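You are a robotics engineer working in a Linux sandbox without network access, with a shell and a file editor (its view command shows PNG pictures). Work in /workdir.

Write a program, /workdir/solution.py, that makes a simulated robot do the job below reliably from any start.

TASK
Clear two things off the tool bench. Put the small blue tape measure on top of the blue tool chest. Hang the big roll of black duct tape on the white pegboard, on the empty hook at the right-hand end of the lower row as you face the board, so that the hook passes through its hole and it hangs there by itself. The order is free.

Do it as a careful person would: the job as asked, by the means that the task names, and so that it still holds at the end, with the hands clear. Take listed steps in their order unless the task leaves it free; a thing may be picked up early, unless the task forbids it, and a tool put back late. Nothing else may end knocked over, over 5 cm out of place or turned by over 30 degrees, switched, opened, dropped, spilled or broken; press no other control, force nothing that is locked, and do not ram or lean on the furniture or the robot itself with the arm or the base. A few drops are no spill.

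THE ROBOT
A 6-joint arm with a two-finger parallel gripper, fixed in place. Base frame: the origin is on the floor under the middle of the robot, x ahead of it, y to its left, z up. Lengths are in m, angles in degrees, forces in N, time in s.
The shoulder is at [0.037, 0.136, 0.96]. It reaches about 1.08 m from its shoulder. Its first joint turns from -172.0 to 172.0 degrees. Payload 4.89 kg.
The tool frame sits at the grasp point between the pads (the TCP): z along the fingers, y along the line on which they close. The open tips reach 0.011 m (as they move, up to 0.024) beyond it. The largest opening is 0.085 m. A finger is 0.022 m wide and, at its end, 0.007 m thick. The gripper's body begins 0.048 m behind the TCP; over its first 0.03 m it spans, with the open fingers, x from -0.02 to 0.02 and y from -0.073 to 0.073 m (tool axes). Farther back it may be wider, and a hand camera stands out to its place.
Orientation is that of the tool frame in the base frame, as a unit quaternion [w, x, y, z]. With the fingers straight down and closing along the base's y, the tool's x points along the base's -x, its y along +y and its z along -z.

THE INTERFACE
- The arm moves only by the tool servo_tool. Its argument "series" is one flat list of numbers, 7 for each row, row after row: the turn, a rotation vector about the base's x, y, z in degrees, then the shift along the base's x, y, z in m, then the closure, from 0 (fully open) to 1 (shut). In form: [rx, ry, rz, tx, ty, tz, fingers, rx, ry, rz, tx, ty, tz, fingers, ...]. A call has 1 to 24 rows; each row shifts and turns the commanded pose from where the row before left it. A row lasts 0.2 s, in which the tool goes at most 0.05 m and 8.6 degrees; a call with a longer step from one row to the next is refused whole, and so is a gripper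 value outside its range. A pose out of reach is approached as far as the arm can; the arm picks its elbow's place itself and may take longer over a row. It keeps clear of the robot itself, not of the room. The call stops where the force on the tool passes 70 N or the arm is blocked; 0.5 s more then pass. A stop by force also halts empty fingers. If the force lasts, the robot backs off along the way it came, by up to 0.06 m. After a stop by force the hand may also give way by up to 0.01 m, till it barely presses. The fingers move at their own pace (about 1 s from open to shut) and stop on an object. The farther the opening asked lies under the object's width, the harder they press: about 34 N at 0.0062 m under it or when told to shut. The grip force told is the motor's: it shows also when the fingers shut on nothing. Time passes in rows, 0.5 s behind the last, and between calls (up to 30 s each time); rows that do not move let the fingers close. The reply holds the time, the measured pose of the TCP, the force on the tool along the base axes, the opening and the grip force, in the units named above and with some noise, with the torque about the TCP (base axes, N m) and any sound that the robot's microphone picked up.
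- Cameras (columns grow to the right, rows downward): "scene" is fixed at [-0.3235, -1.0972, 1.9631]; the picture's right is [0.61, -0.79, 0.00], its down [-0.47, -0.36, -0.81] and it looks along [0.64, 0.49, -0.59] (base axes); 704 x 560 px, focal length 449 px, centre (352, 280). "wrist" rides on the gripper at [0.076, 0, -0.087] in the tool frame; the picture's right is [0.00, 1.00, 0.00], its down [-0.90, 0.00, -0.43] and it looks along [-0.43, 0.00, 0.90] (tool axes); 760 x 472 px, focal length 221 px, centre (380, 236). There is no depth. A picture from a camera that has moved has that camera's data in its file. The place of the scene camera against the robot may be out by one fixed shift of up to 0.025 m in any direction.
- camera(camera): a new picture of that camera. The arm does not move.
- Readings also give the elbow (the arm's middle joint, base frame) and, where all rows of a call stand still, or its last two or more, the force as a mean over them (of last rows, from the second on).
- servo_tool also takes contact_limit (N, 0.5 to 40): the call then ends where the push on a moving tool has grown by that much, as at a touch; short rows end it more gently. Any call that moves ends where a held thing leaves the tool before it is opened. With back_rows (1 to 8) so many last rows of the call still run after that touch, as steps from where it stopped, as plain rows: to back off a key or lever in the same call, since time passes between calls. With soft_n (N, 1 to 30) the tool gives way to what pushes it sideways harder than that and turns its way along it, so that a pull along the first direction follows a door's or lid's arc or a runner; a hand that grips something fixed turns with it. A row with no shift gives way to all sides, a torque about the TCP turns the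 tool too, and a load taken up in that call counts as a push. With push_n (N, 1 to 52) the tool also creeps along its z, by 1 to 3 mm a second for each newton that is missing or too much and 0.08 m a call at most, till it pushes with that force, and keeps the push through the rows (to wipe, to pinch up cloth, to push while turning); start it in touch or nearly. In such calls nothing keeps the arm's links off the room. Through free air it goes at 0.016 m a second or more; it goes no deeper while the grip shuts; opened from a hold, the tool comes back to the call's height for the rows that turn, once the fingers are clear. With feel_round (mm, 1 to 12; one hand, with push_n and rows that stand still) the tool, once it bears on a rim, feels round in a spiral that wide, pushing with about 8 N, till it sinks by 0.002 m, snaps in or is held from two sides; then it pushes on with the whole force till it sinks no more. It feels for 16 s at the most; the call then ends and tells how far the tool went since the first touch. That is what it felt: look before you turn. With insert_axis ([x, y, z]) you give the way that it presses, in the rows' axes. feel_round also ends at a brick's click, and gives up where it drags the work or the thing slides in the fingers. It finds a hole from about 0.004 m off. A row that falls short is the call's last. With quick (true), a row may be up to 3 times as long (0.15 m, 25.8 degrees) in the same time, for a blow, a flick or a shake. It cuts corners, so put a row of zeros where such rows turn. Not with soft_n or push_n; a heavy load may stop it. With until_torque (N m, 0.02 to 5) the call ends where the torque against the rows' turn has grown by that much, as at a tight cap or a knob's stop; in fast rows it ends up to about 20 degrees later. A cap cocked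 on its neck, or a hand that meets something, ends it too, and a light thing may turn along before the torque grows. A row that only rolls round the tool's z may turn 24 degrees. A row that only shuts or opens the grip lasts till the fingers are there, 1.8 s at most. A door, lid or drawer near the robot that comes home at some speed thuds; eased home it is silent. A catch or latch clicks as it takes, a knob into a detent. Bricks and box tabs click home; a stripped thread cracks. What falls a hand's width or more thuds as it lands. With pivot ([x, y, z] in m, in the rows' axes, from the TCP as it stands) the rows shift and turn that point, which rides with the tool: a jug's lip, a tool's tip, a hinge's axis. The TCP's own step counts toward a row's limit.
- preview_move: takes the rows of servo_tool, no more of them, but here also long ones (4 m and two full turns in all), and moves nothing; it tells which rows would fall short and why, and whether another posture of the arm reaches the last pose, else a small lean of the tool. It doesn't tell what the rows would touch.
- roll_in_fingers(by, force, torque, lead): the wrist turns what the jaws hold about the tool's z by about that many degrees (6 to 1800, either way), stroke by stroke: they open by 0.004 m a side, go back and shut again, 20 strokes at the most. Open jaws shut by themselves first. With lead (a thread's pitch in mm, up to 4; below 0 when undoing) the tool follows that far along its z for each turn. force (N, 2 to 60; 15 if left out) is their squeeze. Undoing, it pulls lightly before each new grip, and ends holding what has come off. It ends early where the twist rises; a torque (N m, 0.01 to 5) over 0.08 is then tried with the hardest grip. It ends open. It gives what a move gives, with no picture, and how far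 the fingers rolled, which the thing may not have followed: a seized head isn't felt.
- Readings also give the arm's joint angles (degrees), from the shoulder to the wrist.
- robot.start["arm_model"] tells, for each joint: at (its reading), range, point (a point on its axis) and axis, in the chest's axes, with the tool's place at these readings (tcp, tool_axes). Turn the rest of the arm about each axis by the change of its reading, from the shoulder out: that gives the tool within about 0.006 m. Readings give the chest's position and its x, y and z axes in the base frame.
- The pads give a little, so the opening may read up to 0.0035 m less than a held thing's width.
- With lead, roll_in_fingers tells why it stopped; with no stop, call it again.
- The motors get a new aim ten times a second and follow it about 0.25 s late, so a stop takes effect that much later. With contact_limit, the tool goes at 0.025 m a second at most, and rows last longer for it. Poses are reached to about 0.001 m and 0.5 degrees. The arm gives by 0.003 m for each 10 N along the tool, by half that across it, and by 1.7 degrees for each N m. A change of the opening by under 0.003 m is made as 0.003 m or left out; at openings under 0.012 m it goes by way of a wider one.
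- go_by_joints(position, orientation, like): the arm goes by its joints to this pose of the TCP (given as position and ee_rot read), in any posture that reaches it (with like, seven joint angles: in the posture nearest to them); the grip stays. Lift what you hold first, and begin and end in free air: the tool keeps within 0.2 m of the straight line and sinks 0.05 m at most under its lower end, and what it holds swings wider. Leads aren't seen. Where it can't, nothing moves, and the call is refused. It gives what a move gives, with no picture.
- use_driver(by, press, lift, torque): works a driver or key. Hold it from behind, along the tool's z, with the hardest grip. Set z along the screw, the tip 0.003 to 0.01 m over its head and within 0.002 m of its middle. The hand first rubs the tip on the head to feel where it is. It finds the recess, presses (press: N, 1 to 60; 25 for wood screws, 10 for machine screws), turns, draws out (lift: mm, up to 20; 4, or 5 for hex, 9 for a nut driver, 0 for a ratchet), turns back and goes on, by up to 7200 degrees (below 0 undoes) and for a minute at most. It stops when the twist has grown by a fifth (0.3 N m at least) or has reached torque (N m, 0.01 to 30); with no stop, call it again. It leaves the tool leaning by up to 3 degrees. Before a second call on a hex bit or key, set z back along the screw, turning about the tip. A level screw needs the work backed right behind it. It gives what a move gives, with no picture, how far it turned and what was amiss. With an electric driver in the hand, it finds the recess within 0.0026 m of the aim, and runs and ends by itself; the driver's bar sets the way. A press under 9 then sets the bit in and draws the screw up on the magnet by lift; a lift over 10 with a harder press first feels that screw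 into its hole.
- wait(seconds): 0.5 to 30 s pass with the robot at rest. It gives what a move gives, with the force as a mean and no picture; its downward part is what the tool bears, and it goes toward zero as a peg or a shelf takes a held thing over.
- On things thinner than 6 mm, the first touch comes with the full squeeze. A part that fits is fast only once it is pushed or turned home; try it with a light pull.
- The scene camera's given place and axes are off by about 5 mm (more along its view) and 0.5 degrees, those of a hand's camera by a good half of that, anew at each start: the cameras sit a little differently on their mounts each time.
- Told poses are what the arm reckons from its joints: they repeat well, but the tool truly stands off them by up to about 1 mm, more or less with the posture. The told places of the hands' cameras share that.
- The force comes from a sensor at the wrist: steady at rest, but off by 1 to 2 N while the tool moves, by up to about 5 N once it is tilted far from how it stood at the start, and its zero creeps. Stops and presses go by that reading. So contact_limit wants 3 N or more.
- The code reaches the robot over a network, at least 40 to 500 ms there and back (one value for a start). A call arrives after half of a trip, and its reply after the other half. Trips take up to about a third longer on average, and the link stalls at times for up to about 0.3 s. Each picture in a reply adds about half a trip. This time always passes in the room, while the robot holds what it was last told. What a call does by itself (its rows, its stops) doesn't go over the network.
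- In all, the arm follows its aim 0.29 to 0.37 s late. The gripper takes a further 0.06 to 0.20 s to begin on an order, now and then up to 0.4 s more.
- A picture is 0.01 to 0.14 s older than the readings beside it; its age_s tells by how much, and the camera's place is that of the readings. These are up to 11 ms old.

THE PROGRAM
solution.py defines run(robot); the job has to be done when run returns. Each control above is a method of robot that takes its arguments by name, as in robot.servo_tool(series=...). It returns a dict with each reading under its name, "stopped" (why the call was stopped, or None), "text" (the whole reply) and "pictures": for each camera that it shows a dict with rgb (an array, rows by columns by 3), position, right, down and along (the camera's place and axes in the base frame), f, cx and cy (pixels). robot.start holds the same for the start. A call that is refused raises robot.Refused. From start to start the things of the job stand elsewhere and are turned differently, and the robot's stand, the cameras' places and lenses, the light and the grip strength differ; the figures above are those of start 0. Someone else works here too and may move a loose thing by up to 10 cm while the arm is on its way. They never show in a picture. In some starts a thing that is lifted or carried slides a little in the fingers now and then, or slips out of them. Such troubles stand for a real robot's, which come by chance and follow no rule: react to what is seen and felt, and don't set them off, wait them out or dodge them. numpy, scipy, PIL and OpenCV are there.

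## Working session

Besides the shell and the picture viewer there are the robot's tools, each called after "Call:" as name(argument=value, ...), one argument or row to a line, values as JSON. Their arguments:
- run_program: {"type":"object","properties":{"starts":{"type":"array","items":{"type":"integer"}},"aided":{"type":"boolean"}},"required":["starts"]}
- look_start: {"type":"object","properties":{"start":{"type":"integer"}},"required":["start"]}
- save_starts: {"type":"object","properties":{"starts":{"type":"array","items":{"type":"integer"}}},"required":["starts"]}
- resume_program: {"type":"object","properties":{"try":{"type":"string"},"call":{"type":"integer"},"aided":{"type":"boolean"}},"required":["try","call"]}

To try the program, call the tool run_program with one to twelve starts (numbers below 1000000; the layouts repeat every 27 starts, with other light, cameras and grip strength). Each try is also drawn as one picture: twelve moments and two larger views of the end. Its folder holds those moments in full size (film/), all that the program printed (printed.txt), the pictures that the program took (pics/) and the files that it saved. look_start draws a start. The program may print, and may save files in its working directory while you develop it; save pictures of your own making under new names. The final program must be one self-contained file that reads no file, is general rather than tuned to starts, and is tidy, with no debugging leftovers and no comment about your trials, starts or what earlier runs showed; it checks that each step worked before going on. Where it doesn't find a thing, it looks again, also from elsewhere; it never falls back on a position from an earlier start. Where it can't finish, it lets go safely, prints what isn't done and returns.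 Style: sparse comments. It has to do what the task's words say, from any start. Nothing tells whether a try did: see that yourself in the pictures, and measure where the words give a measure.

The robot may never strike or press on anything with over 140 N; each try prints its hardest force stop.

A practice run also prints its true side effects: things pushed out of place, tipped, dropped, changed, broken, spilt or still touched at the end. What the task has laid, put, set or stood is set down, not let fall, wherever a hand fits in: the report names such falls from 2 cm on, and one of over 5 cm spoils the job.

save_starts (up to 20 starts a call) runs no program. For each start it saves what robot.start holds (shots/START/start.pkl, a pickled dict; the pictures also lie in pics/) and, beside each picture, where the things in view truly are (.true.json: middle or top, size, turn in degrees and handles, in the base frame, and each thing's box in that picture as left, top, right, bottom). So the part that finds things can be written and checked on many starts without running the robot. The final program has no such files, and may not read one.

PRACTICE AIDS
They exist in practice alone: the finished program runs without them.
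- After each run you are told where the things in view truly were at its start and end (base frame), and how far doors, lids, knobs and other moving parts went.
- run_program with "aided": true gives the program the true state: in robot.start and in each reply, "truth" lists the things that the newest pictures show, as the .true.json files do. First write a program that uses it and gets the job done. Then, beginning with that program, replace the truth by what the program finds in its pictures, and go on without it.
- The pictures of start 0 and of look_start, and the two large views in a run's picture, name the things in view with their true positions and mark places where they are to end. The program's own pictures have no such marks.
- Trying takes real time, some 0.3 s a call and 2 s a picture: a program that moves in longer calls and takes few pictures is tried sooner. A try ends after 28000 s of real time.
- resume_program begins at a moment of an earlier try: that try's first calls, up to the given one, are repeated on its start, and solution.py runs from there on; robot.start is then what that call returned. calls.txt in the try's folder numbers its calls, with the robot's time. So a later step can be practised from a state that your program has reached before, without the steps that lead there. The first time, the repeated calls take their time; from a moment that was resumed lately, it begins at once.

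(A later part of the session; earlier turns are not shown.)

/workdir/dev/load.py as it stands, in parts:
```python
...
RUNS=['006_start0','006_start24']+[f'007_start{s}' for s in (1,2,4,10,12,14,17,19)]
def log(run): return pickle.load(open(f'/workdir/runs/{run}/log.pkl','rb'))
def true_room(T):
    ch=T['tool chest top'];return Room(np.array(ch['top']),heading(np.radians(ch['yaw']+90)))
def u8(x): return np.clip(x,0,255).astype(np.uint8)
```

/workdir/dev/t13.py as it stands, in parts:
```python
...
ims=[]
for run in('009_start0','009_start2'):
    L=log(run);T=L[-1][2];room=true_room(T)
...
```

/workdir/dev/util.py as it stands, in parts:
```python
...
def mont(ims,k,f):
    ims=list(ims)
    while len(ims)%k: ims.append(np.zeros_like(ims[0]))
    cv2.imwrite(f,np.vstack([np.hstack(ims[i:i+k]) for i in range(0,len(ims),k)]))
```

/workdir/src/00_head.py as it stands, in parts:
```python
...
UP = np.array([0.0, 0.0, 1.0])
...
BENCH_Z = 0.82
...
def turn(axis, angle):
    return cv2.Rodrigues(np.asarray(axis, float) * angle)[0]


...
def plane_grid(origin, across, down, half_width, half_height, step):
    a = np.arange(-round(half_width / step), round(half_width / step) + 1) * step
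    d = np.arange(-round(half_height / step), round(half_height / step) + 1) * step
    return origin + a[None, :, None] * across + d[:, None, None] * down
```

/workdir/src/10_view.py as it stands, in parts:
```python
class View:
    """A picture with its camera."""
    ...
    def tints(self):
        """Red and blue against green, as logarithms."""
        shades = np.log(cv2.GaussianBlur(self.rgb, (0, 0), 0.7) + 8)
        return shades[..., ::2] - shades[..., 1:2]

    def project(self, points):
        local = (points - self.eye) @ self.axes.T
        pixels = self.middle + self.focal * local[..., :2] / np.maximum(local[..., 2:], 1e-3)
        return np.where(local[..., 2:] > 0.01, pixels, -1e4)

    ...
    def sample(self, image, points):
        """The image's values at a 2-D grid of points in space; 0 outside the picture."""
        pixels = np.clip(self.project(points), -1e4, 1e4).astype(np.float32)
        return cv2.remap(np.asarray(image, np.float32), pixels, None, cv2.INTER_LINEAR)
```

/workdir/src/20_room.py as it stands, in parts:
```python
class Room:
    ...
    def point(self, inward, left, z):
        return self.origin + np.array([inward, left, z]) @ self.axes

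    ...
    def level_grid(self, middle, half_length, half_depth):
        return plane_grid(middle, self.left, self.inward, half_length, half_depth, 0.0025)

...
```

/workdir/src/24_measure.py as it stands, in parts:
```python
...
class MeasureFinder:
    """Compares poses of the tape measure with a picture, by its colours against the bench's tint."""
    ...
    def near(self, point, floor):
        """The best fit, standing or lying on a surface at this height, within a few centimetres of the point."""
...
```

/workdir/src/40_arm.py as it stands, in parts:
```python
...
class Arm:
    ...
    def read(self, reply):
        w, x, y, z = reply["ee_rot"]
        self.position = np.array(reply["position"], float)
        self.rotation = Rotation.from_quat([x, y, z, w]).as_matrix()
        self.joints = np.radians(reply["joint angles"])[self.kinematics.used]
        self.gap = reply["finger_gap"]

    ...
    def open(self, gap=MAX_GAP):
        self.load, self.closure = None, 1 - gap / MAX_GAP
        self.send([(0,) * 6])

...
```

```bash
cd /workdir; cat src/60_job.py; cat dev/spy_tail.py dev/build.sh dev/load.py dev/m1.py
```

```text
class Job:
    def __init__(self, robot):
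        self.arm = Arm(robot)
        self.room = self.roll = self.measure = self.plate = None
        self.taken_from = None
        self.bumps = []

    def room_guesses(self):
        arm = self.arm
        yield find_chest(arm.look("scene"), arm.position, 1.2)
        for bearing in np.radians([0, -35, -70, -105, 35, 70]):
            ahead = heading(bearing)
            pose = 0.5 * ahead + 1.5 * UP, frame(0.6 * ahead - UP, -ahead)
            legs = arm.plan(pose)
            if legs and arm.allowed(legs):
                arm.move(*pose)
                yield find_chest(arm.look(), 0.8 * ahead, 0.6)

    def survey(self):
        """Finds the chest, which gives the room's axes, and the two things on the bench."""
        arm = self.arm
        arm.move(level(arm.position, max(arm.position[2], CARRY_Z + 0.04)))
        for guess in filter(None, self.room_guesses()):
            arm.room = guess
            rooms = (find_chest(view, guess.origin, 0.12) for view in arm.views(guess.chest_outlooks()))
            room = arm.room = next(filter(None, rooms), None)
            if room:
                break
        else:
            raise NotFound("the tool chest was not found")
        view = next(arm.views(room.bench_outlooks()), None)
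        if view is None:
            raise NotFound("the bench is out of reach")
        bench = room.level_grid(room.point(-0.32, 0.6, BENCH_Z), 0.3, 0.12)
        tint = np.median(view.sample(view.tints(), bench)[view.sample(view.clear, bench) > 0.99], axis=0)
        self.room, self.roll, self.measure = room, Roll(room), Measure(room, tint)
        for thing in self.roll, self.measure:
            self.on_bench(thing, view)

    def note(self, thing, pose):
        if pose is not None:
            self.room.loose[thing] = placed(thing.spheres, pose)
        return pose

    def on_bench(self, thing, view):
        return self.note(thing, thing.search(view, self.room.point(-0.2, 0.5, BENCH_Z), 0.8, 0.32))

    def find_hook(self):
        arm, room = self.arm, self.room
        places = [(-0.1, 0.36, 1.5), (-0.1, 0.36, 1.62), (-0.05, 0.46, 1.56), (-0.05, 0.26, 1.56)]
        views = []
        for view in arm.views([(room.point(*place), room.facing) for place in places]):
            views.append(view)
            rough = find_plate(views, room, room.point(0.19, 0.35, 1.6), 0.05, 0.3) if len(views) > 1 else None
            if rough is None:
                continue
            before = rough - 0.19 * room.inward + 0.076 * room.left
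            close = list(arm.views([(before + rise * UP, room.facing) for rise in (0.02, -0.07)]))
            self.plate = find_plate(close, room, rough, 0.02, 0.075) if len(close) > 1 else None
            if self.plate is not None:
                return
        raise NotFound("the empty hook was not found")

    def search(self, thing):
        """The thing's pose and the height of what it rests on."""
        for view in self.arm.views(self.room.bench_outlooks()):
            pose = self.on_bench(thing, view)
            if pose is not None:
                for other in set(self.room.loose) - {thing}:
                    self.on_bench(other, view)
                return pose, BENCH_Z
        if thing is self.roll:
            for view in self.arm.views(self.room.chest_outlooks()):
                pose = thing.search(view, self.room.point(0, 0, CHEST_Z), MAT_LENGTH / 2, MAT_WIDTH / 2)
                if pose is not None:
                    return pose, CHEST_Z
        raise NotFound(f"the {thing.name} was not found")

    def ranked_grips(self, thing, pose):
        arm, ranked = self.arm, []
        for grip in thing.grips(pose):
            legs = arm.plan(backed_off(grip.pose, thing.standoff), grip.pose)
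            if legs is None:
                continue
            room = min(0.025, *map(arm.clearance, legs[1].joints))
            margin = min(0.3, *map(arm.kinematics.margin, legs[1].joints))
            turning = abs(legs[0].joints[-1, 5] - arm.joints[5])
            bumps = sum(np.linalg.norm(p - grip.pose[0]) < 0.04 and angle_between(r, grip.pose[1]) < 0.6
                        for p, r in self.bumps)
            if room > -0.008:
                ranked.append((40 * room + 3 * margin - 0.15 * turning - grip.cost - bumps, grip))
        return [grip for _, grip in sorted(ranked, key=lambda option: -option[0])]

    def pick(self, thing):
        """Takes the thing and lifts it; returns its pose in the tool's frame."""
        arm, room = self.arm, self.room
        arm.open(thing.opening)
        pose, floor = self.search(thing)
        room.loose.pop(thing, None)
        for _ in range(6):
            grips = self.ranked_grips(thing, pose)
            grip = next((g for g in grips if arm.is_at(backed_off(g.pose, thing.standoff), 0.015, 10)), None)
            if grip:
                break
            if not any(arm.travel(backed_off(g.pose, thing.standoff), g.pose) for g in grips):
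                self.note(thing, pose)
                raise NotFound(f"the {thing.name} is out of reach")
            pose = thing.sight(arm.look(), pose, floor)
            if pose is None:
                raise Setback("it is no longer where it was")
        else:
            raise Setback("it does not stay in one place")
        arm.move(*backed_off(grip.pose, thing.standoff - 0.01), speed=0.05)
        if arm.feel(*grip.pose):
            self.bumps.append(grip.pose)
            raise Setback("the fingers met something on the way down")
        seen = thing.sight(arm.look(), pose, floor)
        if seen is not None and np.linalg.norm(seen[0] - pose[0]) > 0.025:
            raise Setback("it has moved")
        gripped = (pose[0] - arm.position) @ arm.rotation, arm.rotation.T @ pose[1]
        arm.grasp(grip.width, placed(thing.spheres, gripped))
        self.taken_from = grip.pose
        arm.move(arm.position + 0.09 * UP, speed=0.1)
        inward, left, z = room.local(arm.position)
        if floor == BENCH_Z:
            arm.travel((room.point(np.clip(inward, -0.38, -0.28), np.clip(left, 0.42, 0.7), CARRY_Z), arm.rotation))
        return gripped

    def at_hook(self, held, out, up):
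        """The hand's pose that holds the roll square to the board with its face so far out from the plate and up."""
        room = self.room
        rotation = room.facing @ np.diag([1, -1, -1]) @ held[1].T
        return self.plate - out * room.inward + up * UP - rotation @ held[0], rotation

    def threading(self, held):
        """The hand's poses before the hook, with the hook through the hole, and just over the prongs.

        At the end of the arm's reach the roll passes lower over the tips and stays farther out."""
        def deepest(up, most):
            poses = (self.at_hook(held, out, up) for out in np.arange(0.07, most, 0.002))
            return next((pose for pose in poses if self.arm.plan(backed_off(pose, 0.07), pose, backed_off(pose, -0.003))), None)

        low = deepest(HANG_HEIGHT + 0.004, PRONG_BEND - 0.002)
        for margin, most in ((0.014, 0.08), (0.01, 0.084), (0.006, PRONG_TIP[0])):
            up = PRONG_TIP[1] + margin - HANG_DROP
            high = deepest(up, most)
            if low and high:
                return self.at_hook(held, 0.16, up), high, low
        return None

    def roll_in_hand(self):
        held = self.roll.in_hand(self.arm.look(), self.arm.pose)
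        if held is None or held[1][2, 2] > -np.cos(np.radians(25)):
            raise Setback("it has slid too far in the fingers")
        return held

    def roll_is_on_hook(self, face):
        inward, left, up = (face - self.plate) @ self.room.axes.T
        return -inward < PRONG_TIP[0] + 0.004 and abs(left) < 0.015 and abs(up - HANG_HEIGHT) < 0.01

    def roll_hangs(self):
        room = self.room
        grid = plane_grid(self.plate - 0.07 * room.inward + HANG_HEIGHT * UP, room.left, UP, 0.03, 0.03, 0.002)
        for view in self.arm.views([(self.plate - out * room.inward - 0.06 * UP, room.facing) for out in (0.19, 0.24)]):
            face = spot_ring(view, grid, room.inward, 0.4)
            fit = None if face is None else fit_ring(view, face, -room.inward)
            if fit and self.roll_is_on_hook(fit[0]):
                return True
        return False

    def hang_roll(self):
        arm, roll = self.arm, self.roll
        if self.plate is None:
            self.find_hook()
        for roll.depth in GRIP_DEPTHS:
            held = np.array([0, -GRIP_RADIUS, -roll.depth]), np.diag([1.0, -1, -1])
            if self.threading(held):
                break
        self.pick(roll)
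        if not arm.travel(self.at_hook(held, 0.19, HANG_HEIGHT + 0.03)):
            raise NotFound("the hook is out of reach")
        way = self.threading(self.roll_in_hand())
        if way is None:
            raise Setback("the hook is out of reach with this grip")
        front, high, low = way
        arm.move(*front, speed=0.08)
        try:
            if arm.feel(*high):
                raise Setback("the roll met the hook")
            arm.feel(*low)
            arm.lower(low[0][2] - 0.004)
            if not self.roll_is_on_hook(arm.position + arm.rotation @ self.roll_in_hand()[0]):
                raise Setback("the roll does not sit on the hook")
        except Setback:
            if arm.holding:
                arm.feel(level(arm.position, high[0][2]))
                arm.feel(*front, limit=12)
            raise
        arm.open(0.04)
        arm.move(arm.position - 0.1 * self.room.inward, speed=0.06)
        if not self.roll_hangs():
            raise Setback("it did not stay on the hook")

    def measure_is_on_chest(self):
        return any(map(self.measure.shows_on_chest, self.arm.views(self.room.chest_outlooks())))

    def place_measure(self):
        arm, room = self.arm, self.room
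        gripped = self.pick(self.measure)
        quality, middle, rotation = self.measure.in_hand(arm.look(), arm.pose, gripped)
        print("tm in hand", round(quality, 2), ((middle - arm.position) @ arm.rotation - gripped[0]).round(3), np.degrees(angle_between(rotation, arm.rotation @ gripped[1])).round())
        if np.linalg.norm((middle - arm.position) @ arm.rotation - gripped[0]) > 0.025:
            raise Setback("it has slid too far in the fingers")
        position, rotation = self.taken_from
        z, spots = position[2] + CHEST_Z - BENCH_Z, []
        for (inward, left), yaw in product(((-0.03, 0.16), (-0.06, 0.2)), np.arange(18) * np.pi / 9):
            rest = room.point(inward, left, z), turn(UP, yaw) @ rotation
            hover = rest[0] + 0.04 * UP, rest[1]
            legs = arm.plan(hover, rest, backed_off(rest, 0.08))
            if legs:
                margin = min(0.3, *(arm.kinematics.margin(leg.joints[-1]) for leg in legs))
                spots.append((3 * margin - left - 0.15 * abs(legs[0].joints[-1, 5] - arm.joints[5]), hover, rest))
        if not any(arm.travel(hover, rest) for _, hover, rest in sorted(spots, key=lambda spot: -spot[0])):
            raise NotFound("the top of the chest is out of reach")
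        arm.lower(z)
        arm.open()
        arm.move(*backed_off(arm.pose, 0.08), speed=0.08)
        if not self.measure_is_on_chest():
            raise Setback("it does not show on the chest")

    def recover(self, opening):
        """Sets a held thing back where it was taken and draws the open hand away."""
        arm = self.arm
        for _ in range(4):
            try:
                if arm.holding:
                    position, rotation = self.taken_from
                    arm.travel((position + 0.08 * UP, rotation))
                    arm.lower(position[2])
                arm.open(opening)
                arm.move(*backed_off(arm.pose, 0.07), speed=0.08)
                return
            except Setback as setback:
                print(f"while letting go: {setback}")
                if not arm.holding and arm.closure < 1:
                    return

    def attempt(self, thing, step, is_done):
        for _ in range(ATTEMPTS):
            try:
                try:
                    step()
                    return True
                except NotFound as setback:
                    print(f"{thing.name}: {setback}")
                    self.recover(thing.opening)
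                    return is_done()
            except Setback as setback:
                print(f"{thing.name}: {setback}")
                self.recover(thing.opening)
        return False


def run(robot):
    job = Job(robot)
    job.survey()
    print(job.attempt(job.roll, job.hang_roll, lambda: job.plate is not None and job.roll_hangs()))
    print(job.attempt(job.measure, job.place_measure, job.measure_is_on_chest))
    job.arm.travel(job.room.home)


import pickle, sys as _sys
_run = run
class Spy:
    def __init__(s, robot):
        s.robot = robot; s.start = robot.start; s.last = robot.start; s.Refused = robot.Refused; s.log = []; s.out = open('trace.txt', 'w')
        s.T = {t['name']: t for t in robot.start.get('truth', [])}
    def who(s):
        f = _sys._getframe(2); names = []
        while f and f.f_code.co_name != 'run':
            if not f.f_code.co_name.startswith('<'): names.append(f.f_code.co_name)
            f = f.f_back
        return '/'.join(names[::-1][1 if len(names) > 3 else 0:])
    def servo_tool(s, **kw):
        r = s.robot.servo_tool(**kw); s.last = r
        print(r['time_s'], s.who(), r['position'], 'F', r['contact_force'], 'gap', r['finger_gap'], [round(j) for j in r['joint angles']], (r['stopped'] or '')[:70], r.get('heard', ''), file=s.out, flush=True)
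        return r
    def preview_move(s, **kw):
        r = s.robot.preview_move(**kw)
        if r.get('would fall short'): print('  preview', s.who(), r['text'][:150], file=s.out, flush=True)
        return r
    def camera(s, camera):
        r = s.robot.camera(camera=camera); s.T.update({t['name']: t for t in r.get('truth', [])})
        w, x, y, z = s.last['ee_rot']
        s.log.append((s.who(), r['pictures'][camera], dict(s.T), np.array(s.last['position']), Rotation.from_quat([x, y, z, w]).as_matrix(), s.last['finger_gap']))
        print('  shot', len(s.log) - 1, s.who(), [(s.T[k]['centre'], s.T[k]['yaw'], s.T[k]['tilt']) for k in ('duct tape', 'tape measure') if k in s.T], file=s.out, flush=True)
        return r
def run(robot):
    spy = Spy(robot)
    try: _run(spy)
    finally: pickle.dump(spy.log, open('log.pkl', 'wb'))
#!/bin/bash
cd /workdir; if [ "$1" = final ]; then cat src/*.py > solution.py; else cat src/*.py dev/spy_tail.py $2 > solution.py; fi; python3 -m py_compile solution.py && wc -l solution.py
import glob,sys
sys.path.insert(0,'/workdir/dev')
exec(''.join(open(f).read() for f in sorted(glob.glob('/workdir/src/*.py'))))
from util import *
import json,time
np.set_printoptions(precision=4,suppress=True,linewidth=170)
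def start(s): return pickle.load(open(f'/workdir/shots/{s}/start.pkl','rb'))
def truth(s):
    t={}
    for c in('scene','wrist'):
        for x in json.load(open(f'/workdir/shots/{s}/pics/000_{c}.true.json'))['things']: t.setdefault(x['name'],x)
    return t
RUNS=['006_start0','006_start24']+[f'007_start{s}' for s in (1,2,4,10,12,14,17,19)]
def log(run): return pickle.load(open(f'/workdir/runs/{run}/log.pkl','rb'))
def true_room(T):
    ch=T['tool chest top'];return Room(np.array(ch['top']),heading(np.radians(ch['yaw']+90)))
def u8(x): return np.clip(x,0,255).astype(np.uint8)
exec(open('/workdir/dev/load.py').read())
def show(run,out,names=None,k=4,sc=.5):
    L=pickle.load(open(f'/workdir/runs/{run}/log.pkl','rb'))
    ims=[]
    for i,(name,pic,*_) in enumerate(L):
        if names and name not in names: continue
        im=cv2.resize(pic['rgb'][...,::-1],None,fx=sc,fy=sc,interpolation=cv2.INTER_AREA).copy()
        cv2.putText(im,f'{i} {name}',(5,18),0,.6,(0,0,255),2);ims.append(im)
    mont(ims,k,out)
if __name__=='__main__': show(sys.argv[1],'/workdir/viz/m.png',sys.argv[2].split(',') if len(sys.argv)>2 else None,k=5,sc=.5)
```

```bash
cd /workdir; cat dev/util.py; grep -n "shot" runs/010_start0/trace.txt | cut -c1-200 | sed -n 15,60p
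```

```text
import pickle,cv2,numpy as np
def proj(c,P):
    d=np.asarray(P,float)-c['position']; z=d@c['along']
    return np.stack([c['cx']+c['f']*(d@c['right'])/z,c['cy']+c['f']*(d@c['down'])/z],-1)
def ray(c,uv):
    uv=np.asarray(uv,float)
    d=c['along']+((uv[...,:1]-c['cx'])*c['right']+(uv[...,1:]-c['cy'])*c['down'])/c['f']
    return d/np.linalg.norm(d,axis=-1,keepdims=True)
def tri(obs):
    A=np.zeros((3,3));b=np.zeros(3)
    for c,uv in obs:
        d=ray(c,uv);M=np.eye(3)-np.outer(d,d);A+=M;b+=M@c['position']
    p=np.linalg.solve(A,b)
    return p,[np.round(proj(c,p)-uv,1) for c,uv in obs]
def crop(c,uv,w,s,grid=True):
    x0,y0=int(uv[0])-w,int(uv[1])-w
    im=cv2.copyMakeBorder(c['rgb'][...,::-1],w,w,w,w,0)[y0+w:y0+3*w,x0+w:x0+3*w]
    im=cv2.resize(im,None,fx=s,fy=s,interpolation=cv2.INTER_CUBIC)
    if grid:
        for x in range((x0//10+1)*10,x0+2*w,10):
            X=int((x-x0+.5)*s); cv2.line(im,(X,0),(X,8),(0,0,255));cv2.putText(im,str(x),(X-12,20),0,.35,(0,0,255))
        for y in range((y0//10+1)*10,y0+2*w,10):
            Y=int((y-y0+.5)*s); cv2.line(im,(0,Y),(8,Y),(0,0,255));cv2.putText(im,str(y),(10,Y+4),0,.35,(0,0,255))
    return im
def mont(ims,k,f):
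    ims=list(ims)
    while len(ims)%k: ims.append(np.zeros_like(ims[0]))
    cv2.imwrite(f,np.vstack([np.hstack(ims[i:i+k]) for i in range(0,len(ims),k)]))
44:  shot 14 hang_roll/pick/look [([0.383, -0.215, 0.844], 34.0, 0), ([0.501, -0.129, 0.853], 1.0, 1)]
49:  shot 15 hang_roll/roll_in_hand/look [([0.525, -0.622, 1.595], 45.0, 90), ([0.501, -0.129, 0.853], 1.0, 1)]
54:  shot 16 hang_roll/roll_in_hand/look [([0.609, -0.705, 1.569], 43.0, 91), ([0.501, -0.129, 0.853], 1.0, 1)]
58:  shot 17 hang_roll/roll_hangs/look [([0.609, -0.706, 1.567], 48.0, 87), ([0.501, -0.129, 0.853], 1.0, 1)]
61:  shot 18 place_measure/pick/search/look [([0.609, -0.706, 1.567], 48.0, 87), ([0.501, -0.129, 0.853], 1.0, 1)]
63:  shot 19 place_measure/pick/look [([0.609, -0.706, 1.567], 48.0, 87), ([0.501, -0.129, 0.853], 1.0, 1)]
66:  shot 20 place_measure/pick/look [([0.609, -0.706, 1.567], 48.0, 87), ([0.501, -0.129, 0.853], 1.0, 1)]
74:  shot 21 place_measure/pick/search/look [([0.609, -0.706, 1.567], 48.0, 87), ([0.583, -0.188, 0.836], 75.0, 90)]
76:  shot 22 place_measure/pick/look [([0.609, -0.706, 1.567], 48.0, 87), ([0.583, -0.188, 0.836], 75.0, 90)]
78:  shot 23 place_measure/pick/look [([0.609, -0.706, 1.567], 48.0, 87), ([0.583, -0.188, 0.836], 75.0, 90)]
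80:  shot 24 place_measure/pick/look [([0.609, -0.706, 1.567], 48.0, 87), ([0.583, -0.188, 0.836], 75.0, 90)]
83:  shot 25 place_measure/pick/look [([0.609, -0.706, 1.567], 48.0, 87), ([0.583, -0.188, 0.836], 75.0, 90)]
91:  shot 26 place_measure/pick/search/look [([0.609, -0.706, 1.567], 48.0, 87), ([0.541, -0.184, 0.836], 90.0, 90)]
93:  shot 27 place_measure/pick/look [([0.609, -0.706, 1.567], 48.0, 87), ([0.541, -0.184, 0.836], 90.0, 90)]
95:  shot 28 place_measure/pick/look [([0.609, -0.706, 1.567], 48.0, 87), ([0.541, -0.184, 0.836], 90.0, 90)]
97:  shot 29 place_measure/pick/look [([0.609, -0.706, 1.567], 48.0, 87), ([0.541, -0.184, 0.836], 90.0, 90)]
99:  shot 30 place_measure/pick/look [([0.609, -0.706, 1.567], 48.0, 87), ([0.541, -0.184, 0.836], 90.0, 90)]
101:  shot 31 place_measure/pick/look [([0.609, -0.706, 1.567], 48.0, 87), ([0.541, -0.184, 0.836], 90.0, 90)]
103:  shot 32 place_measure/pick/look [([0.609, -0.706, 1.567], 48.0, 87), ([0.541, -0.184, 0.836], 90.0, 90)]
108:  shot 33 place_measure/pick/search/look [([0.609, -0.706, 1.567], 48.0, 87), ([0.541, -0.184, 0.836], 90.0, 90)]
110:  shot 34 place_measure/pick/look [([0.609, -0.706, 1.567], 48.0, 87), ([0.541, -0.184, 0.836], 90.0, 90)]
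112:  shot 35 place_measure/pick/look [([0.609, -0.706, 1.567], 48.0, 87), ([0.541, -0.184, 0.836], 90.0, 90)]
114:  shot 36 place_measure/pick/look [([0.609, -0.706, 1.567], 48.0, 87), ([0.541, -0.184, 0.836], 90.0, 90)]
116:  shot 37 place_measure/pick/look [([0.609, -0.706, 1.567], 48.0, 87), ([0.541, -0.184, 0.836], 90.0, 90)]
118:  shot 38 place_measure/pick/look [([0.609, -0.706, 1.567], 48.0, 87), ([0.541, -0.184, 0.836], 90.0, 90)]
120:  shot 39 place_measure/pick/look [([0.609, -0.706, 1.567], 48.0, 87), ([0.541, -0.184, 0.836], 90.0, 90)]
125:  shot 40 place_measure/pick/search/look [([0.609, -0.706, 1.567], 48.0, 87), ([0.541, -0.184, 0.836], 90.0, 90)]
127:  shot 41 place_measure/pick/look [([0.609, -0.706, 1.567], 48.0, 87), ([0.541, -0.184, 0.836], 90.0, 90)]
129:  shot 42 place_measure/pick/look [([0.609, -0.706, 1.567], 48.0, 87), ([0.541, -0.184, 0.836], 90.0, 90)]
131:  shot 43 place_measure/pick/look [([0.609, -0.706, 1.567], 48.0, 87), ([0.541, -0.184, 0.836], 90.0, 90)]
133:  shot 44 place_measure/pick/look [([0.609, -0.706, 1.567], 48.0, 87), ([0.541, -0.184, 0.836], 90.0, 90)]
135:  shot 45 place_measure/pick/look [([0.609, -0.706, 1.567], 48.0, 87), ([0.541, -0.184, 0.836], 90.0, 90)]
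137:  shot 46 place_measure/pick/look [([0.609, -0.706, 1.567], 48.0, 87), ([0.541, -0.184, 0.836], 90.0, 90)]
142:  shot 47 place_measure/pick/search/look [([0.609, -0.706, 1.567], 48.0, 87), ([0.541, -0.184, 0.836], 90.0, 90)]
144:  shot 48 place_measure/pick/look [([0.609, -0.706, 1.567], 48.0, 87), ([0.541, -0.184, 0.836], 90.0, 90)]
147:  shot 49 place_measure/pick/look [([0.609, -0.706, 1.567], 48.0, 87), ([0.541, -0.184, 0.836], 90.0, 90)]
151:  shot 50 attempt/place_measure/look [([0.609, -0.706, 1.567], 48.0, 87), ([0.536, -0.178, 1.271], 90.0, 90)]
158:  shot 51 place_measure/measure_is_on_chest/look [([0.609, -0.706, 1.567], 48.0, 87), ([0.406, -0.622, 1.186], 15.0, 90)]
```

```bash
cd /workdir; cat > dev/t15.py <<'E'
exec(open('/workdir/dev/load.py').read())
L=log('010_start0')
ims=[]
for i in [19,21,22,23,24,25,27,28,29,30,48,49]:
    who,pic,T,pos,R,gap=L[i]
    v=View(pic,True); c=np.array(T['tape measure']['centre'])
    g=plane_grid(c+UP*0.016,np.array([0,-1.,0]),np.array([-1.,0,0]),0.075,0.075,0.0004)
    im=u8(v.sample(v.rgb,g))[...,::-1].copy()
    cv2.putText(im,f"{i} yaw {T['tape measure']['yaw']}",(5,18),0,.6,(0,0,255),2)
    ims.append(im)
print(T['tape measure'])
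mont(ims,4,'viz/m.png')
E
python3 dev/t15.py
```

```text
{'name': 'tape measure', 'centre': [0.541, -0.184, 0.836], 'size': [0.072, 0.032, 0.067], 'yaw': 90.0, 'tilt': 90, 'foot_top_z': [0.82, 0.852]}
```

View /workdir/viz/m.png

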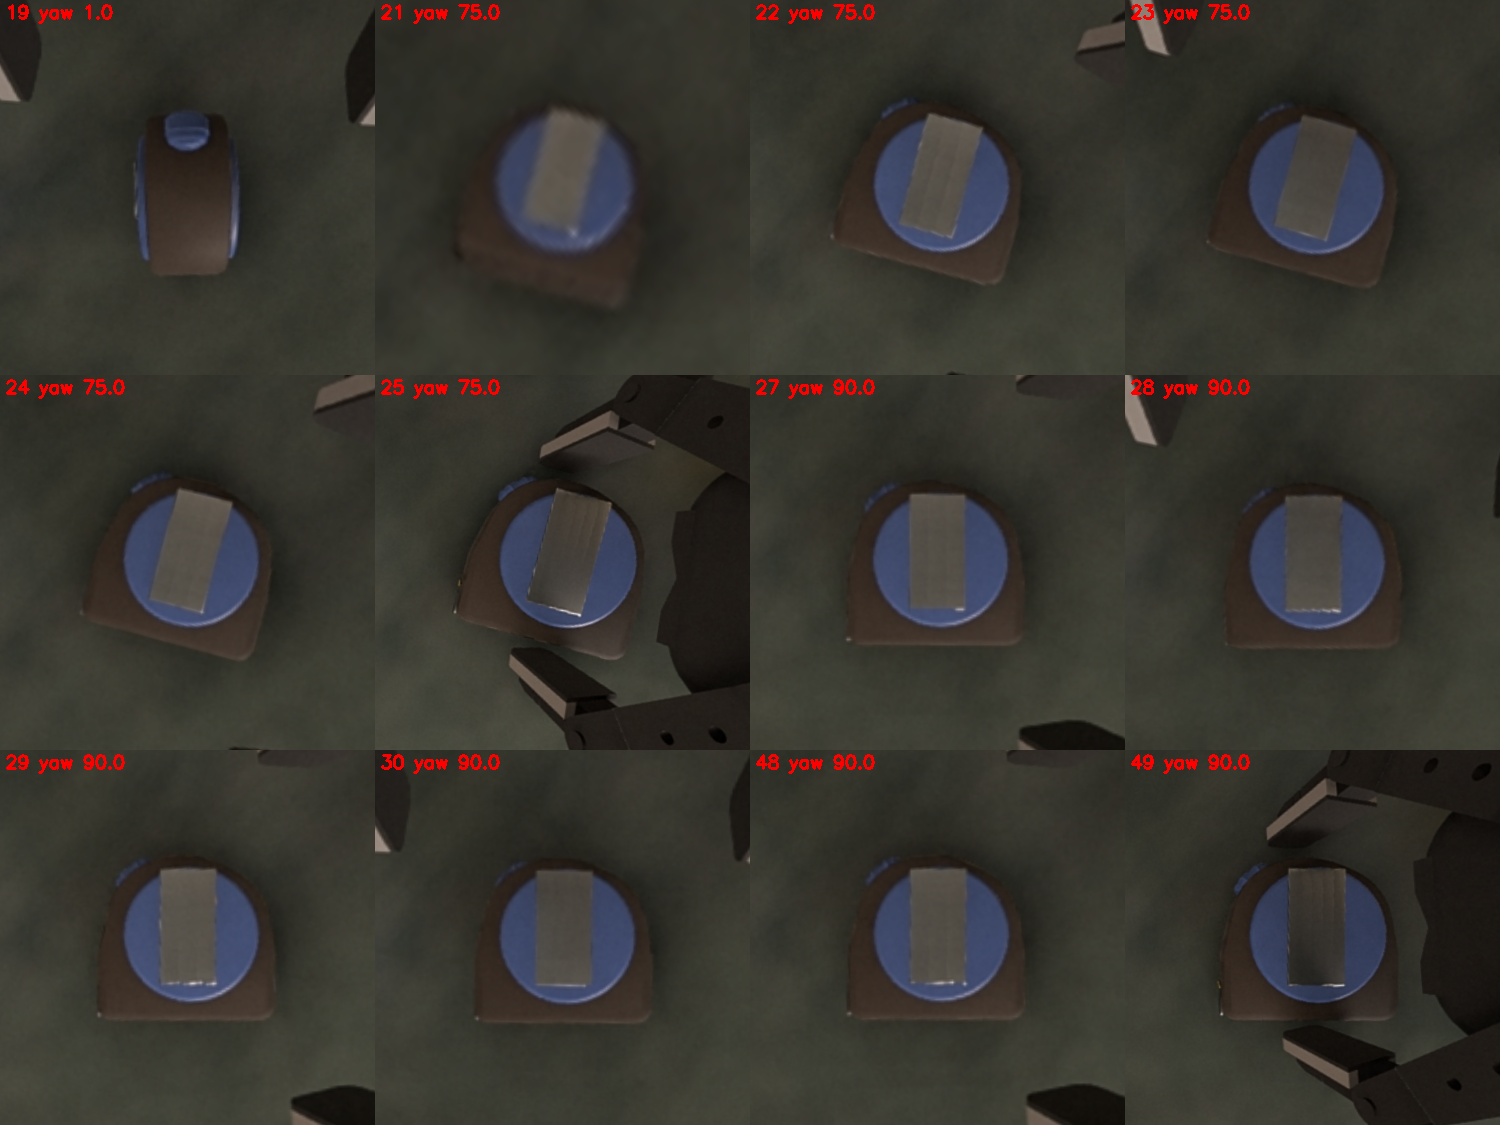

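```bash
cd /workdir; cat > dev/t15.py <<'E'
exec(open('/workdir/dev/load.py').read())
L=log('010_start0')
def tint_of(L):
    for who,pic,T,*_ in L:
        if who.endswith('survey/look') or 'survey' in who:
            last=(pic,T)
    pic,T=last; room=true_room(T); view=View(pic,True)
    bench = room.level_grid(room.point(-0.32, 0.6, BENCH_Z), 0.3, 0.12)
    return np.median(view.sample(view.tints(), bench)[view.sample(view.clear, bench) > 0.99], axis=0)
tint=tint_of(L);print(tint)
ims=[]
for i in [21,22,23,24,27,28,29,30]:
    who,pic,T,pos,R,gap=L[i]
    v=View(pic,True); c=np.array(T['tape measure']['centre'])
    F=MeasureFinder(v,tint)
    q,m,r=F.near(c,BENCH_Z)
    g=plane_grid(c+UP*0.016,np.array([0,-1.,0]),np.array([-1.,0,0]),0.075,0.075,0.0004)
    e=np.dstack([v.sample(F.evidence[1],g),0*g[...,0],v.sample(F.evidence[0],g)])
    im=u8((e+1)*100).copy()
    print(i,q,m-c,r.round(2).tolist())
    ims.append(im)
    w=v.sample(v.tints()-tint,g)
    ims.append(u8(np.dstack([128+600*w[...,0]]*3)))
mont(ims,4,'viz/m.png')
E
python3 dev/t15.py
```

```text
[-0.0014 -0.1528]
21 0.8045907422467067 [0.0001 0.0008 0.0005] [[0.26, -0.0, 0.97], [0.97, 0.0, -0.26], [0.0, 1.0, 0.0]]
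22 0.8650495019303381 [-0.     -0.0013  0.0005] [[0.97, 0.0, -0.26], [-0.26, 0.0, -0.97], [0.0, 1.0, 0.0]]
23 0.8714711293096193 [-0.0009 -0.001   0.0005] [[-0.96, -0.0, -0.28], [0.28, -0.0, -0.96], [0.0, -1.0, 0.0]]
24 0.8871477304225704 [ 0.0007 -0.0009  0.0005] [[-0.47, 0.0, 0.88], [-0.88, -0.0, -0.47], [0.0, -1.0, 0.0]]
27 0.9045667461932978 [ 0.0004 -0.0004  0.0005] [[-0.07, -0.0, 1.0], [1.0, -0.0, 0.07], [0.0, 1.0, 0.0]]
28 0.9037388145231582 [-0.0013 -0.0016  0.0005] [[0.07, -0.0, 1.0], [1.0, 0.0, -0.07], [0.0, 1.0, 0.0]]
29 0.8987128336458803 [-0.0002 -0.0015  0.0005] [[0.02, -0.0, 1.0], [1.0, 0.0, -0.02], [0.0, 1.0, 0.0]]
30 0.9200386891166914 [-0.0007 -0.0018  0.0005] [[-0.12, -0.0, 0.99], [0.99, -0.0, 0.12], [0.0, 1.0, 0.0]]
```

View /workdir/viz/m.png

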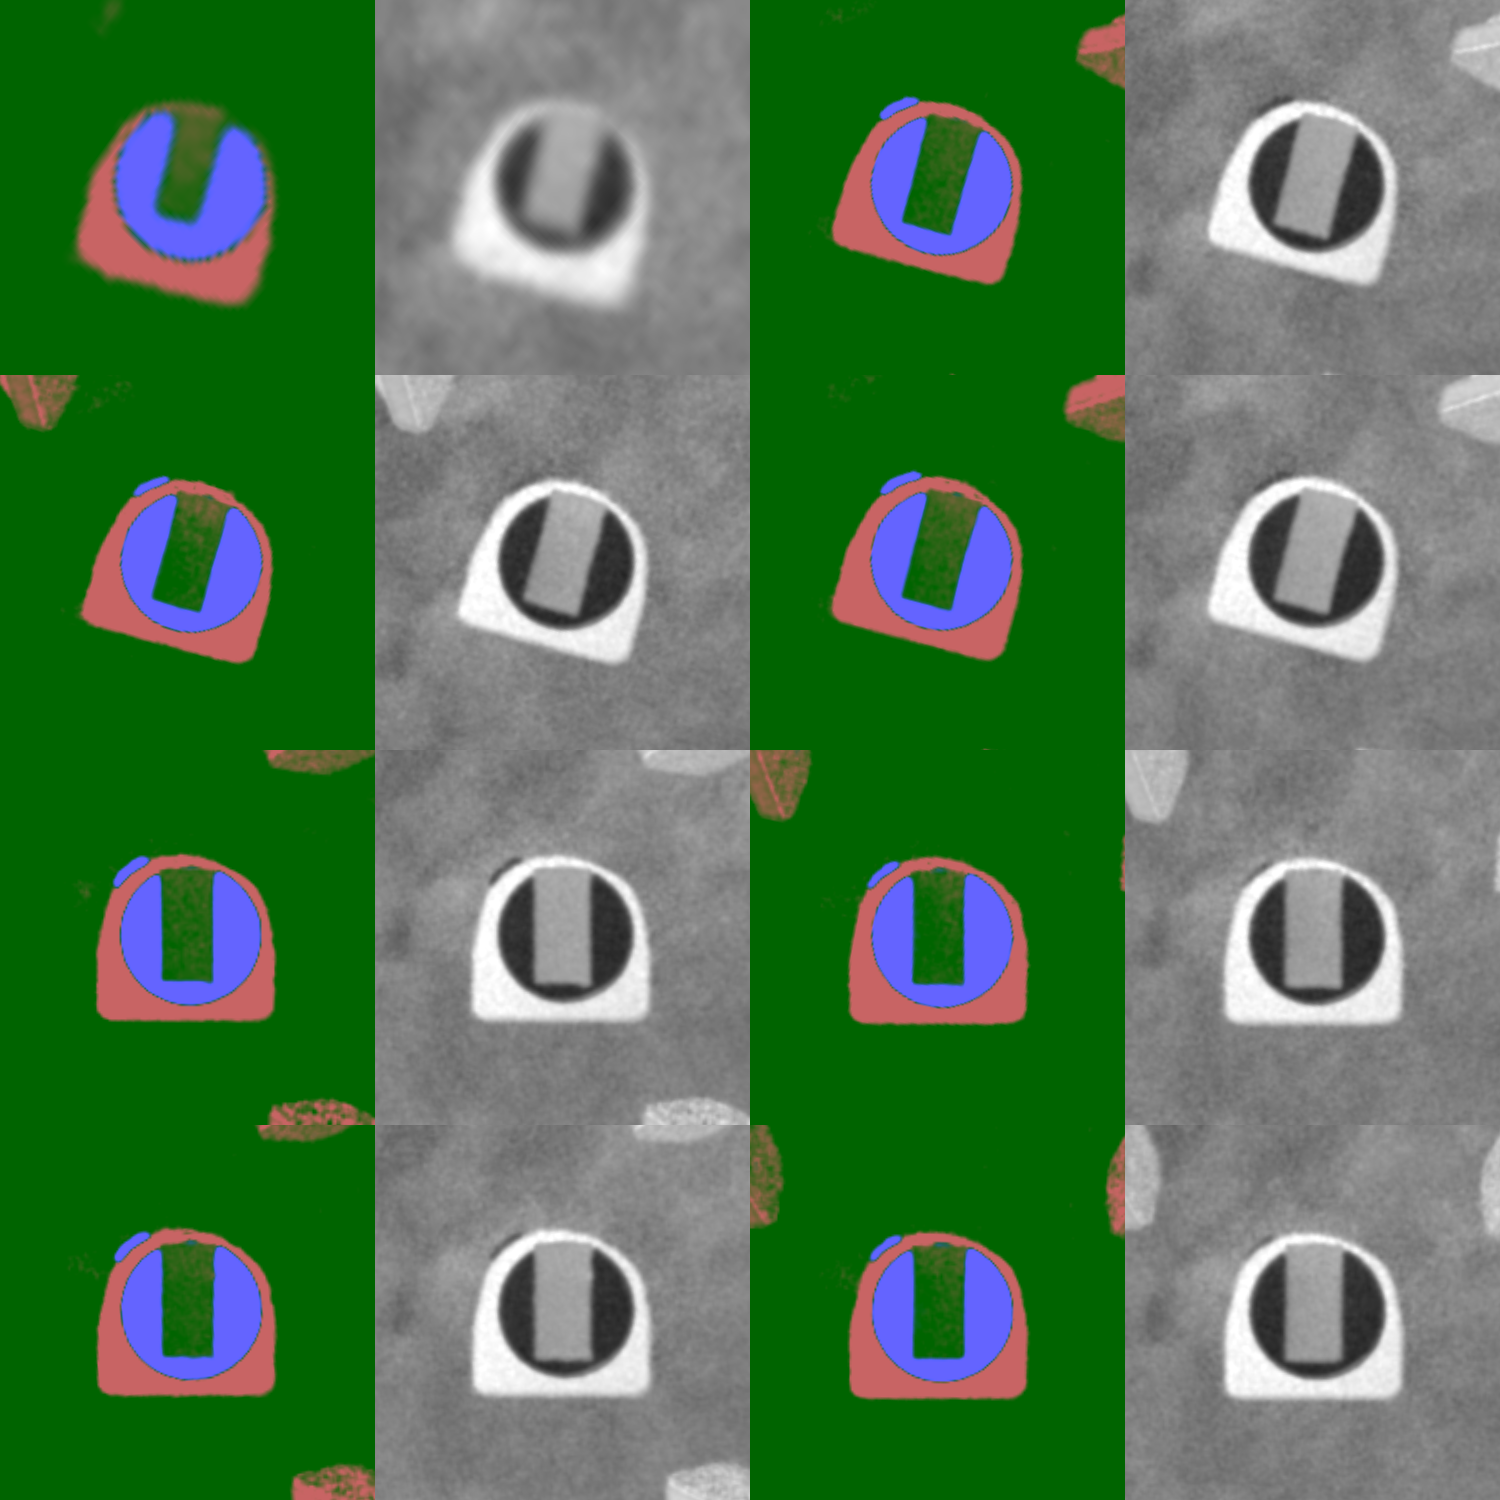

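```bash
cd /workdir; cat > dev/t16.py <<'E'
exec(open('/workdir/dev/load.py').read())
ims=[];c=[]
for run in RUNS+['010_start0','010_start7','010_start17','010_start24','009_start0','009_start2']:
    try: L=log(run)
    except Exception as e: continue
    for i,(who,pic,T,*_) in enumerate(L):
        if 'tape measure' not in T: continue
        t=T['tape measure']
        if t['tilt']>5: continue
        v=View(pic,True); m=np.array(t['centre']); R=turn(UP,np.radians(t['yaw']))
        s=(v.eye-m)@R; d=np.linalg.norm(s)
        px=v.project(m)
        if not(30<px[0]<730 and 30<px[1]<260): continue
        c.append((abs(s[1])/d**2,np.sign(s[1]),run,i,v,m,R))
c.sort(key=lambda x:-x[0])
for sg in (1,-1):
    for q,s,run,i,v,m,R in [x for x in c if x[1]==sg][:4]:
        g=plane_grid(m+R[:,1]*s*0.016,R[:,0],-UP,0.06,0.06,0.0004)
        im=u8(1.5*v.sample(v.rgb,g))[...,::-1].copy(); cv2.putText(im,f"{run} {i} {s}",(5,18),0,.6,(0,0,255),2); ims.append(im)
mont(ims,4,'viz/m.png')
E
python3 dev/t16.py; cat dev/t13.py | head -40
```

```text
exec(open('/workdir/dev/load.py').read())
ims=[]
for run in('009_start0','009_start2'):
    L=log(run);T=L[-1][2];room=true_room(T)
    v=View(L[2][1],True);tint=np.median(v.sample(v.tints(),plane_grid(room.point(-.33,.6,.82),room.left,room.inward,.3,.12,.005)).reshape(-1,2),0)
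    v=View(L[-1][1],True);f=MeasureFinder(v,tint)
    ims+=[u8(v.rgb[...,::-1]),cv2.cvtColor(u8(f.blue*255),cv2.COLOR_GRAY2BGR)]
    print(tint,np.median(v.sample(v.tints()-tint,room.level_grid(room.point(0,0,1.17),.2,.1)).reshape(-1,2),0))
mont(ims,2,'/workdir/viz/m.png')
```

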